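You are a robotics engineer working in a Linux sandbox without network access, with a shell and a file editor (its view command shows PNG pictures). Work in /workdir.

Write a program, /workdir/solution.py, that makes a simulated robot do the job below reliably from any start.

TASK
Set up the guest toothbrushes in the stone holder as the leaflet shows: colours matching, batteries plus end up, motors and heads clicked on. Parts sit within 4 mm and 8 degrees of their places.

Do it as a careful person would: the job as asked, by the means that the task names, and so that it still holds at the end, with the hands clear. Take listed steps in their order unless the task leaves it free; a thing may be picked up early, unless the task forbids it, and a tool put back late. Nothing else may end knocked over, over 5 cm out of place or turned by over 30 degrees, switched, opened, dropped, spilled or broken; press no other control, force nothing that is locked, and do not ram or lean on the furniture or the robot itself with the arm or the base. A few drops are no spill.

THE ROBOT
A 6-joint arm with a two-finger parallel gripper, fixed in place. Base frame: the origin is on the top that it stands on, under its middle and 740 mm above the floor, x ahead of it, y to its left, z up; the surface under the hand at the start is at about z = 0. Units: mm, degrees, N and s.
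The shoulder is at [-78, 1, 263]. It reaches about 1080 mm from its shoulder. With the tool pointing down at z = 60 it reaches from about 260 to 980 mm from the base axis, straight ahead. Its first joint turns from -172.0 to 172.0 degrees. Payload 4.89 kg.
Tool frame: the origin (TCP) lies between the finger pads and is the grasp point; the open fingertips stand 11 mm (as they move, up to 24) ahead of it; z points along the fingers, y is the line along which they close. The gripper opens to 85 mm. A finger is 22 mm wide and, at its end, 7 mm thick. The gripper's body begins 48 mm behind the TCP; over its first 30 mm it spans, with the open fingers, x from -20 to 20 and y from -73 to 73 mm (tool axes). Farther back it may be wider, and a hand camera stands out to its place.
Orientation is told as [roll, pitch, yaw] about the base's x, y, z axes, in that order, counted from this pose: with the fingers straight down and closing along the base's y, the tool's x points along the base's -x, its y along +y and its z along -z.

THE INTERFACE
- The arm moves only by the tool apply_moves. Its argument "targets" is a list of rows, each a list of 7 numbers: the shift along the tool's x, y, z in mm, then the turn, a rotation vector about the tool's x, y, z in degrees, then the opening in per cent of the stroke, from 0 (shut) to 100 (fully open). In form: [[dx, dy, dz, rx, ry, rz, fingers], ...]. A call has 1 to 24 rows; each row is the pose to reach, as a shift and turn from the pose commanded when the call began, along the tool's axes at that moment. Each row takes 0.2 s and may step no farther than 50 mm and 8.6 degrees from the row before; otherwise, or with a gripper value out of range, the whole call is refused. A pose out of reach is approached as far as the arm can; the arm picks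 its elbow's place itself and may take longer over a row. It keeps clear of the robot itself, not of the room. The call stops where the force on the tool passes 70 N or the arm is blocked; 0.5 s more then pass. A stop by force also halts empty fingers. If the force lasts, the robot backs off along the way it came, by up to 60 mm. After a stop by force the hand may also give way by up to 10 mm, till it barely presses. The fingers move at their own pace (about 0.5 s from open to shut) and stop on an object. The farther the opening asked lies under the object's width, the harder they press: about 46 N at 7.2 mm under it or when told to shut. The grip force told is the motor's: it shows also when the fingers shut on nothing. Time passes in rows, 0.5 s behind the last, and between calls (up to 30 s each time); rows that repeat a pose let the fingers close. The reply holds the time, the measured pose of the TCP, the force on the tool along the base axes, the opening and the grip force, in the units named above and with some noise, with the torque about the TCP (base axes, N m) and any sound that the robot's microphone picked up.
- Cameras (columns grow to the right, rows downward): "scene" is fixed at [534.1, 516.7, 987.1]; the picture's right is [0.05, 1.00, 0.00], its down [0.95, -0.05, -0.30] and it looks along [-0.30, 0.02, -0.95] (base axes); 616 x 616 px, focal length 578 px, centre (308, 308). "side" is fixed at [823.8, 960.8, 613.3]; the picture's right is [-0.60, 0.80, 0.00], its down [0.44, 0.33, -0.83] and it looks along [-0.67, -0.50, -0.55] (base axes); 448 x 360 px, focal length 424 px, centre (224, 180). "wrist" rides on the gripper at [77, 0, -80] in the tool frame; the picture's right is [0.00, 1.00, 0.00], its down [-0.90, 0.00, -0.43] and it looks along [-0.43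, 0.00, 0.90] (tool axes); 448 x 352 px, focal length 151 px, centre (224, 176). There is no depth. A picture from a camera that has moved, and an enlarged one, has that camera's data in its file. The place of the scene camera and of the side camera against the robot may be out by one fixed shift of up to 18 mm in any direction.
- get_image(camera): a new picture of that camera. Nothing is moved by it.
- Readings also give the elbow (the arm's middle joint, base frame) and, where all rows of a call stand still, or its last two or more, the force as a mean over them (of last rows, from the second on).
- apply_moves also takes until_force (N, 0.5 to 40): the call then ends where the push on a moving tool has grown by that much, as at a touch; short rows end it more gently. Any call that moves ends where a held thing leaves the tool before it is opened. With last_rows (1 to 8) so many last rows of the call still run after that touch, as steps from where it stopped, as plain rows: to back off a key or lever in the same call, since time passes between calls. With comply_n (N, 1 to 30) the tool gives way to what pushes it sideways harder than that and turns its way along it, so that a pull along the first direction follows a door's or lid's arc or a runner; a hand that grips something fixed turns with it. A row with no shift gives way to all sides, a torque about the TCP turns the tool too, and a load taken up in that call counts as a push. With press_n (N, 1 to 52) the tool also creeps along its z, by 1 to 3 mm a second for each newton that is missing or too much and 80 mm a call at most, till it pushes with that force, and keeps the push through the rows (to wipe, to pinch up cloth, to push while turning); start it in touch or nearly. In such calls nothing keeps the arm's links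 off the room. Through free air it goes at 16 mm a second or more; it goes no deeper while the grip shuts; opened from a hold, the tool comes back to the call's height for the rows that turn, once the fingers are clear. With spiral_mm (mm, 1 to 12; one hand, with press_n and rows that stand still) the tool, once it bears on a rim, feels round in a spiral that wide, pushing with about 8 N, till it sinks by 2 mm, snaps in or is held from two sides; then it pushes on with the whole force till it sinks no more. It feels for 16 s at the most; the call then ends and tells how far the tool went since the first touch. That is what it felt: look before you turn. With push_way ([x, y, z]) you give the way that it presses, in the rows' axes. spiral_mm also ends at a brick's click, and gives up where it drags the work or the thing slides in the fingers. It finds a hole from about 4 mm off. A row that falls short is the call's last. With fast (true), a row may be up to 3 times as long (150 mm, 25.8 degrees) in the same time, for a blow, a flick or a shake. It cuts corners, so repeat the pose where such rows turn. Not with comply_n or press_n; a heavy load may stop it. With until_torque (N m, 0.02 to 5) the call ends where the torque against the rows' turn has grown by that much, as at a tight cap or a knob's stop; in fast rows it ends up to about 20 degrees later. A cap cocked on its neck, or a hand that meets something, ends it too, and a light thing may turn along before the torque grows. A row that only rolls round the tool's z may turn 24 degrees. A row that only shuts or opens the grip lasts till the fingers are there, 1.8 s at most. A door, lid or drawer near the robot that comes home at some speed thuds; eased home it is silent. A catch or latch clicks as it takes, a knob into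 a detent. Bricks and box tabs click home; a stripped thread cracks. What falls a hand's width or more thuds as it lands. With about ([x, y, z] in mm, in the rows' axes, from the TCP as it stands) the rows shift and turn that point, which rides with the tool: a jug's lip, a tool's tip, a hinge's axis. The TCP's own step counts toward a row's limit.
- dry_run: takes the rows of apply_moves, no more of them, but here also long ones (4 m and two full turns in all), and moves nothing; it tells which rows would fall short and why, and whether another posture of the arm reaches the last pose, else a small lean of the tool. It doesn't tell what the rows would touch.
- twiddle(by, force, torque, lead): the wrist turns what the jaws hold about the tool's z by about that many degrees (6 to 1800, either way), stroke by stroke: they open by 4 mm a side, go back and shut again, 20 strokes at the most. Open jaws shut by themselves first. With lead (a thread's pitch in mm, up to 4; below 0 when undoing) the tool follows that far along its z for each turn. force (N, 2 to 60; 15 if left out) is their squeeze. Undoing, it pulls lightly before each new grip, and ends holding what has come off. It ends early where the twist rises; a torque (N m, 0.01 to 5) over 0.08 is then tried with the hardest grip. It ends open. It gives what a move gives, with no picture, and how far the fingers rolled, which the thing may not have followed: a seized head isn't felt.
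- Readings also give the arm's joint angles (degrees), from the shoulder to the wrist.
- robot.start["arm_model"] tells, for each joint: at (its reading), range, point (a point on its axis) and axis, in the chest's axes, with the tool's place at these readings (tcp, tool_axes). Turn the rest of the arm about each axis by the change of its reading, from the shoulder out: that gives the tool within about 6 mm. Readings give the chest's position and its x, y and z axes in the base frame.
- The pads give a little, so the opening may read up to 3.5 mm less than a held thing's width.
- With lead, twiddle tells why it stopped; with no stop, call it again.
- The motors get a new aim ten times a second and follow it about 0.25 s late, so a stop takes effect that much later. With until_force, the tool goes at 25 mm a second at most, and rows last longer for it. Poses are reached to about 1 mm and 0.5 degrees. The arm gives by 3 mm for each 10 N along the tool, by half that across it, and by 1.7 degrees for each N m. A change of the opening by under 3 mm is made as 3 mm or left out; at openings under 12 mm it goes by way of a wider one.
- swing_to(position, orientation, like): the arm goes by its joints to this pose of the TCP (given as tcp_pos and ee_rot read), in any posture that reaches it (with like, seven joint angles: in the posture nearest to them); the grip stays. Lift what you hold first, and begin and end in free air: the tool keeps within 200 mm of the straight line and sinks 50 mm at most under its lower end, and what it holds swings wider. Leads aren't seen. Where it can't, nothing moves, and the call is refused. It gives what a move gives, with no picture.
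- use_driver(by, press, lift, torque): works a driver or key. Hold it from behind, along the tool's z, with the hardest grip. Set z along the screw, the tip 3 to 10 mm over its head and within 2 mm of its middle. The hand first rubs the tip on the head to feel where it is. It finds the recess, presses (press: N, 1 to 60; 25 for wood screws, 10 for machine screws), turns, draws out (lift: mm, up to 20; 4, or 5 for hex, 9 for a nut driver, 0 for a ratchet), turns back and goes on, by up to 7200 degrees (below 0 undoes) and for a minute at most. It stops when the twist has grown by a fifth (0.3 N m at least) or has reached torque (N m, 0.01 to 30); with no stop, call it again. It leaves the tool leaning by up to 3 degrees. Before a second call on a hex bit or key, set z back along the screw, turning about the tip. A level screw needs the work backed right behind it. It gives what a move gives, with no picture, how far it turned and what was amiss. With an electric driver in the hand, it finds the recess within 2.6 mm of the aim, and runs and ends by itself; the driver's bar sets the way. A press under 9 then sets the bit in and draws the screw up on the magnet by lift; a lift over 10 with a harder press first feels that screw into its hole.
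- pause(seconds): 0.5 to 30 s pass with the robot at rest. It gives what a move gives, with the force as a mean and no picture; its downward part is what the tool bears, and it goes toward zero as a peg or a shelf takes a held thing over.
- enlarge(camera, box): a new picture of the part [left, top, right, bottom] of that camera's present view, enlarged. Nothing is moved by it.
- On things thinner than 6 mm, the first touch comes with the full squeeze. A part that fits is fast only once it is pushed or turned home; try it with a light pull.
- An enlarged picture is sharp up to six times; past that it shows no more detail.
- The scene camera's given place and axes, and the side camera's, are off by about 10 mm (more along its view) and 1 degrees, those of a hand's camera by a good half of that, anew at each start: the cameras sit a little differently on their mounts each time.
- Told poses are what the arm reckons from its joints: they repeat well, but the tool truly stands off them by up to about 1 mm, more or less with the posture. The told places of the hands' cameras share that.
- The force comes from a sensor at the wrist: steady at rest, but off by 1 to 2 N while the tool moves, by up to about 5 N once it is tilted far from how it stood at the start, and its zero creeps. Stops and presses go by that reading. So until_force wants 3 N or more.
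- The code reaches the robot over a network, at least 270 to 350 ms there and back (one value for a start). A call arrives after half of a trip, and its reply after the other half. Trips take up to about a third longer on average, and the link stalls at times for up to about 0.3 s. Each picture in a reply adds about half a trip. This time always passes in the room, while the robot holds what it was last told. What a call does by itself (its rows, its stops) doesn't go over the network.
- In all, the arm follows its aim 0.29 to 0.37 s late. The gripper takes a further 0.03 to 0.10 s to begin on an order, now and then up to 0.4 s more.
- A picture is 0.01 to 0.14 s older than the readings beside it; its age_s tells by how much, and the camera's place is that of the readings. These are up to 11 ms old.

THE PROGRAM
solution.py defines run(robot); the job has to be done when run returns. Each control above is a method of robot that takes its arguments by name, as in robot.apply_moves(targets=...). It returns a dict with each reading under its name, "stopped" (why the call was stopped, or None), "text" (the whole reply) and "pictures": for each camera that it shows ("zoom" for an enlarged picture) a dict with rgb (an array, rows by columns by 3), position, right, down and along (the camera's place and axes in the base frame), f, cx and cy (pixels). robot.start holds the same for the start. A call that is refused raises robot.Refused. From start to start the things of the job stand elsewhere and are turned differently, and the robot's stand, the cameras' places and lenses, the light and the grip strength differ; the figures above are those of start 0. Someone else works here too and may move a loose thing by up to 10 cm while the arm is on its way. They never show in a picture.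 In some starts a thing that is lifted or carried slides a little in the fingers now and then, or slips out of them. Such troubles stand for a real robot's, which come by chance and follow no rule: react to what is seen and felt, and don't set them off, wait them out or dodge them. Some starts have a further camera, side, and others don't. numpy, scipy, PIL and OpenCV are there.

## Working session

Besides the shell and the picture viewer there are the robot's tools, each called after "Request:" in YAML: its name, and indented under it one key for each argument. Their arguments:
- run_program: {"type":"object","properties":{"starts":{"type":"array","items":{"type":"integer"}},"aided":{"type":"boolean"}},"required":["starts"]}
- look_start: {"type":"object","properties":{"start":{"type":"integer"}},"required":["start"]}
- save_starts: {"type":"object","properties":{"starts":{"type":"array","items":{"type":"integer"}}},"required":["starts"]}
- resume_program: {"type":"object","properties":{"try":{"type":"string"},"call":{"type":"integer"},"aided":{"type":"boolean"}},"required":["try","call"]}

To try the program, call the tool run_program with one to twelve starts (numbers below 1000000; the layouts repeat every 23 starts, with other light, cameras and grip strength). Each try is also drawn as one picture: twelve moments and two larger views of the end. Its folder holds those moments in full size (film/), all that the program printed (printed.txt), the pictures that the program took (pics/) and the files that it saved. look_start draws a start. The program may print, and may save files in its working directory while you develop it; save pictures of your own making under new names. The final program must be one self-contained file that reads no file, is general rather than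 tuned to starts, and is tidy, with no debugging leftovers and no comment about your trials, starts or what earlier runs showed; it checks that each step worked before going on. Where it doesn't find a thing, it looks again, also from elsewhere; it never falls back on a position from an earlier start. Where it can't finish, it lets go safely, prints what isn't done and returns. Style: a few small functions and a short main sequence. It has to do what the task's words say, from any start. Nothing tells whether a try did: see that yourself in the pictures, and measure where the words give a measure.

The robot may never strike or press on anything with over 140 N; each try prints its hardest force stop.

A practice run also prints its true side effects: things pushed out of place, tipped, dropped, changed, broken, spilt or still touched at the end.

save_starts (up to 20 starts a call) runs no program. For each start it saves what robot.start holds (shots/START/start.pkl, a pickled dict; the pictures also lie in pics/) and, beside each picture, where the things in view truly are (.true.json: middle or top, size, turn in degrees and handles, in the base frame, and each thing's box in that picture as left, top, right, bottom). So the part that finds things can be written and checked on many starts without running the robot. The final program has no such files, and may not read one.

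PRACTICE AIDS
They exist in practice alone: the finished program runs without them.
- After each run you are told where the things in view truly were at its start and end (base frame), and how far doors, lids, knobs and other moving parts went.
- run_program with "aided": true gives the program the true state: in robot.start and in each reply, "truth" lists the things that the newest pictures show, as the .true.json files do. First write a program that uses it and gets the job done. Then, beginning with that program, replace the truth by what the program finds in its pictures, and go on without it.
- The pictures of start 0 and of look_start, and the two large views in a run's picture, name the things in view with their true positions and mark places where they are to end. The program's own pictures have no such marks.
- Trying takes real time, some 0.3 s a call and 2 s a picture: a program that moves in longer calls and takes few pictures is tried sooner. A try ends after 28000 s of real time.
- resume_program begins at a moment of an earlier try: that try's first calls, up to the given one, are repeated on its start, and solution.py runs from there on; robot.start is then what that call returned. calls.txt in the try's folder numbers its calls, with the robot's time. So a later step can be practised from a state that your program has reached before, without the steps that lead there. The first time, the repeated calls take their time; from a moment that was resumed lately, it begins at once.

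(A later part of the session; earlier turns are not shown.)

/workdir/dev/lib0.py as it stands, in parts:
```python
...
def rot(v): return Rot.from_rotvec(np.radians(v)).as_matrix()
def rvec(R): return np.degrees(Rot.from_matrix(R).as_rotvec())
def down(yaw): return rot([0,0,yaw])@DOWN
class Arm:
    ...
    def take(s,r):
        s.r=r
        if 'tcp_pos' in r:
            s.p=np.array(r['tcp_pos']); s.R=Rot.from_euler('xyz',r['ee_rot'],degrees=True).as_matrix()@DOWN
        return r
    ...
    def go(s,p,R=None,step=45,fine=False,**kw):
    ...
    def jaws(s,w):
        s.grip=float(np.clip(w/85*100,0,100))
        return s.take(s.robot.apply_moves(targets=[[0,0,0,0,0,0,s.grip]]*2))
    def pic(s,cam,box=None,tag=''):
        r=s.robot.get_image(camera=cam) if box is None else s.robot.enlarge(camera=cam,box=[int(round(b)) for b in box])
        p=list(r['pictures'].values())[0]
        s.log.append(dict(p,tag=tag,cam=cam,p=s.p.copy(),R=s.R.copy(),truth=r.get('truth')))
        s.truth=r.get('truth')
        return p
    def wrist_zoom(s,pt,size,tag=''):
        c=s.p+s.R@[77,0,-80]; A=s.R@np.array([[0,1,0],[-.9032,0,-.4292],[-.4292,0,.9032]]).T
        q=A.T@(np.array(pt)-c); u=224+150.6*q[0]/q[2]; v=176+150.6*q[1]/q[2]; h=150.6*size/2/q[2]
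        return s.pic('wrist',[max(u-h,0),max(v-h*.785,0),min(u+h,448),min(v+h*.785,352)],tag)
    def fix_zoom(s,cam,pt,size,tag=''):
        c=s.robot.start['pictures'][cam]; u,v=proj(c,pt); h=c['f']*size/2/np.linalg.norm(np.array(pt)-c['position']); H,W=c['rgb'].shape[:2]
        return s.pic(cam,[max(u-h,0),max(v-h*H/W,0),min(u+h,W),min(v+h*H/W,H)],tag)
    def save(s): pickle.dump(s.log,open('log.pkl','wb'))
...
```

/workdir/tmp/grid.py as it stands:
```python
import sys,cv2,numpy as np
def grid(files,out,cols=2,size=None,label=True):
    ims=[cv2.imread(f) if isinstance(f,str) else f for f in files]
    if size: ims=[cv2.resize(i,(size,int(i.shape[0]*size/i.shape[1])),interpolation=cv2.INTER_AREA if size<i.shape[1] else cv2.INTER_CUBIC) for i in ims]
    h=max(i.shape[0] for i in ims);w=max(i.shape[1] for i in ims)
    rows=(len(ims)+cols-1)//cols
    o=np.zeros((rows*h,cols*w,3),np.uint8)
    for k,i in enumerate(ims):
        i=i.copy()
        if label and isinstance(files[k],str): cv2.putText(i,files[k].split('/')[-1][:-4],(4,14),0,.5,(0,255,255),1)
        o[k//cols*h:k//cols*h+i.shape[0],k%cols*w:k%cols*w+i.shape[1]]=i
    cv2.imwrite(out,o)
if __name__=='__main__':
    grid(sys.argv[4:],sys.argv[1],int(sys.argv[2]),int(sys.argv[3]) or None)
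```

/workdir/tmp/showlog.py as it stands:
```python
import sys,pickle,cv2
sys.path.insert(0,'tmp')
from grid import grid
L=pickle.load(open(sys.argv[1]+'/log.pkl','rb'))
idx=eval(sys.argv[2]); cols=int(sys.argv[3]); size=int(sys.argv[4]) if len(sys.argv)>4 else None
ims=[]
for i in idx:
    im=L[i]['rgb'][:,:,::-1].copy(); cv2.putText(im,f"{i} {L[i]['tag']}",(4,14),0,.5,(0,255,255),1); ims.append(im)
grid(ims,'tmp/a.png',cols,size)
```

View /workdir/tmp/a.png

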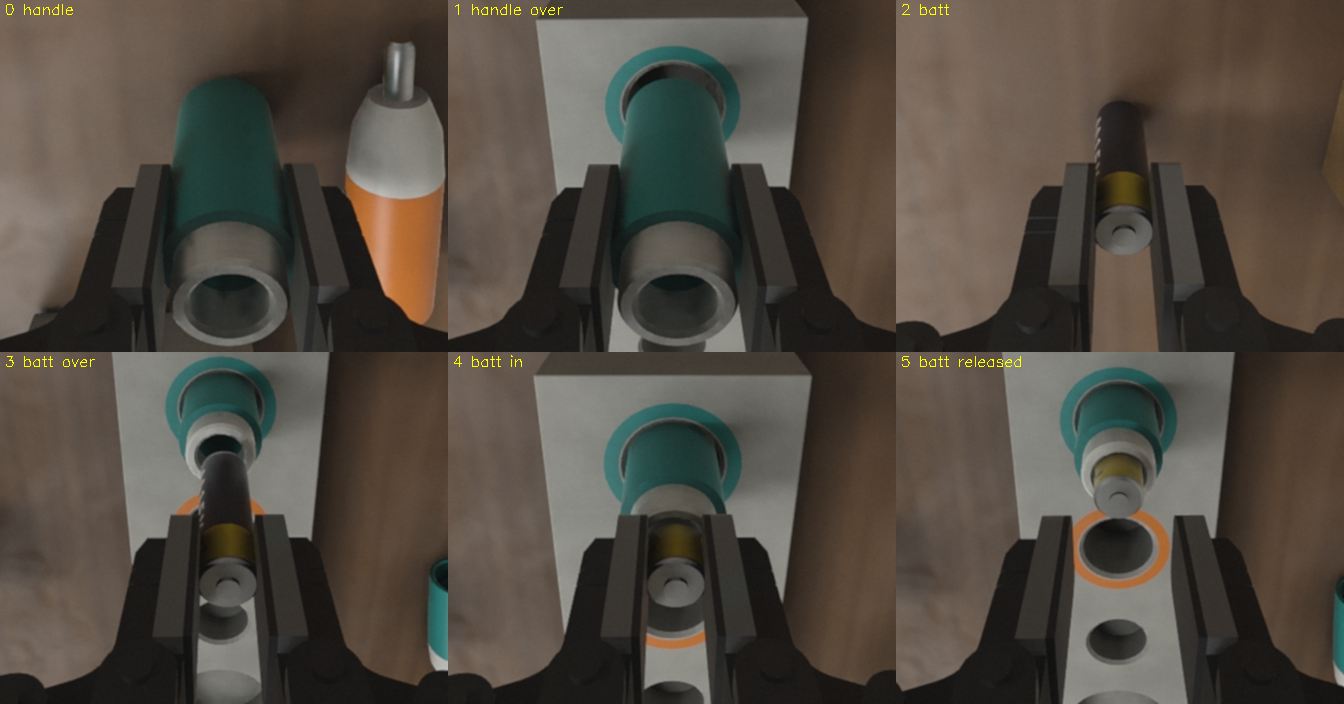

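```bash
cd /workdir; cat > dev/e4.py <<'E'
def run(robot):
    a=Arm(robot); a.grip=0; np.set_printoptions(precision=2,suppress=True)
    a.take(robot.pause(seconds=.5))
    def mv(d,n=1,**kw):
        p=a.p.copy(); R=a.R.copy()
        a.take(robot.apply_moves(targets=[[*(np.array(d)*k/n),0,0,0,0] for k in range(1,n+1)],**kw)); e=R.T@(a.p-p)-d
        p2=a.p.copy(); a.take(robot.pause(seconds=.5))
        print(d,n,kw,'err',e,'rot',rvec(R.T@a.R),'creep',a.p-p2)
    for d in ([.3,0,0],[.3,0,0],[0,.3,0],[0,-.6,0],[1,0,0],[-1,0,0],[2,0,0],[0,2,0],[0,0,-2],[0,0,2],[0,0,-5],[0,0,5],[0,0,-10],[0,0,10],[0,0,-20],[0,0,20],[0,0,-40],[0,0,40]): mv(d)
    for d in ([0,0,-20],[0,0,20],[0,0,-20],[0,0,20]): mv(d,10)
    for d in ([0,0,-20],[0,0,20],[0,0,-20],[0,0,20],[0,0,-5],[0,0,5]): mv(d,5,until_force=8)
E
cat dev/lib0.py dev/e4.py > solution.py
```

```text
(no output)
```

Request:
resume_program:
  try: "runs/007_start0"
  call: 39
  aided: true

```text
start 0: the program ran to its end; ended at 149 s after 57 calls; force stops 0; side effects: none; picture: runs/008_start0/film.png
truly, at the start (base frame, mm): stone holder middle [216.0, 516.0, 19.0], turned 83.0 degrees; brush handle middle [162.0, 319.0, 34.0], turned -5.0 degrees; battery middle [75.0, 515.0, 25.0], turned 2.0 degrees; brush handle middle [84.0, 162.0, 34.0], turned -30.0 degrees; battery middle [249.0, 854.0, 25.0], turned 68.0 degrees; travel toothpaste middle [76.0, 830.0, 49.0], turned 73.0 degrees; rinsing cup middle [365.0, 505.0, 38.0], turned -90.0 degrees; brush motor middle [94.0, 591.0, 14.0], turned 92.0 degrees; brush head middle [154.0, 818.0, 58.0], turned 82.0 degrees; brush motor middle [115.0, 339.0, 14.0], turned -91.0 degrees; brush head middle [161.0, 864.0, 58.0], turned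 82.0 degrees; leaflet middle [-73.0, 513.0, 133.0], turned 84.0 degrees; peg block middle [149.0, 796.0, 16.0], turned 82.0 degrees
truly, at the end (base frame, mm): stone holder middle [216.0, 516.0, 19.0], turned 83.0 degrees; brush handle middle [206.0, 427.0, 42.0], turned -6.0 degrees; battery middle [75.0, 515.0, 25.0], turned 2.0 degrees; brush handle middle [84.0, 162.0, 34.0], turned -30.0 degrees; battery middle [206.0, 427.0, 63.0], turned 69.0 degrees; travel toothpaste middle [76.0, 830.0, 49.0], turned 73.0 degrees; rinsing cup middle [365.0, 505.0, 38.0], turned -90.0 degrees; brush motor middle [94.0, 591.0, 14.0], turned 92.0 degrees; brush head middle [154.0, 818.0, 58.0], turned 82.0 degrees; brush motor middle [115.0, 339.0, 14.0], turned -91.0 degrees; brush head middle [161.0, 864.0, 58.0], turned 82.0 degrees; leaflet middle [-73.0, 513.0, 133.0], turned 84.0 degrees; peg block middle [149.0, 796.0, 16.0], turned 82.0 degrees
[0.3, 0, 0] 1 {} err [-0.3  0.  -0.1] rot [0. 0. 0.] creep [ 0.   0.  -0.1]
[0.3, 0, 0] 1 {} err [-0.3  0.   0. ] rot [0. 0. 0.] creep [0.  0.  0.1]
[0, 0.3, 0] 1 {} err [ 0.  -0.3  0. ] rot [0. 0. 0.] creep [ 0.   0.  -0.1]
[0, -0.6, 0] 1 {} err [-0.   0.6 -0.1] rot [0. 0. 0.] creep [ 0.   0.  -0.1]
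[1, 0, 0] 1 {} err [-0.12 -0.21 -0.1 ] rot [0. 0. 0.] creep [0. 0. 0.]
[-1, 0, 0] 1 {} err [0.13 0.31 0.  ] rot [0. 0. 0.] creep [0. 0. 0.]
[2, 0, 0] 1 {} err [-0.1  -0.14  0.1 ] rot [0. 0. 0.] creep [0.  0.1 0.1]
[0, 2, 0] 1 {} err [0.16 0.1  0.  ] rot [0. 0. 0.] creep [0.1 0.  0. ]
[0, 0, -2] 1 {} err [-0.1   0.02  0.  ] rot [0. 0. 0.] creep [0. 0. 0.]
[0, 0, 2] 1 {} err [0.31 0.06 0.2 ] rot [0. 0. 0.] creep [0. 0. 0.]
[0, 0, -5] 1 {} err [ 0.01  0.11 -0.3 ] rot [0. 0. 0.] creep [0.1 0.1 0. ]
[0, 0, 5] 1 {} err [ 0.   -0.01  0.4 ] rot [0. 0. 0.] creep [ 0.   0.  -0.1]
[0, 0, -10] 1 {} err [-0.11 -0.07 -0.7 ] rot [0. 0. 0.] creep [ 0.  -0.1 -0.2]
[0, 0, 10] 1 {} err [ 0.01  0.08 -0.3 ] rot [0. 0. 0.] creep [0.  0.  0.2]
[0, 0, -20] 1 {} err [0.2  0.01 0.6 ] rot [0. 0. 0.] creep [0. 0. 0.]
[0, 0, 20] 1 {} err [ 0.2  -0.06 -0.  ] rot [0. 0. 0.] creep [0. 0. 0.]
[0, 0, -40] 1 {} err [-0.09  0.18  0.2 ] rot [0. 0. 0.] creep [ 0.   0.1 -0.1]
[0, 0, 40] 1 {} err [-0.12 -0.26 -0.4 ] rot [0. 0. 0.] creep [-0.1  0.   0.1]
[0, 0, -20] 10 {} err [0.14 0.32 0.7 ] rot [0. 0. 0.] creep [0. 0. 0.]
[0, 0, 20] 10 {} err [-0.21 -0.11 -0.3 ] rot [0. 0. 0.] creep [0. 0. 0.]
[0, 0, -20] 10 {} err [0.24 0.31 0.2 ] rot [0. 0. 0.] creep [ 0.   0.  -0.1]
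[0, 0, 20] 10 {} err [-0.4   0.02 -0.7 ] rot [0. 0. 0.] creep [0. 0. 0.]
[0, 0, -20] 5 {'until_force': 8} err [ 0.07 -0.18  0.4 ] rot [0. 0. 0.] creep [0.  0.  0.1]
[0, 0, 20] 5 {'until_force': 8} err [-0.01 -0.13  0.1 ] rot [0. 0. 0.] creep [0. 0. 0.]
[0, 0, -20] 5 {'until_force': 8} err [-0.01 -0.06  0.1 ] rot [0. 0. 0.] creep [0.1 0.  0. ]
[0, 0, 20] 5 {'until_force': 8} err [-0.2  -0.01  0.1 ] rot [0. 0. 0.] creep [0.  0.  0.1]
[0, 0, -5] 5 {'until_force': 8} err [ 0.14  0.29 -0.3 ] rot [0. 0. 0.] creep [ 0.   0.1 -0.1]
[0, 0, 5] 5 {'until_force': 8} err [ 0.19 -0.13  0.2 ] rot [0. 0. 0.] creep [ 0.  -0.1  0. ]
```

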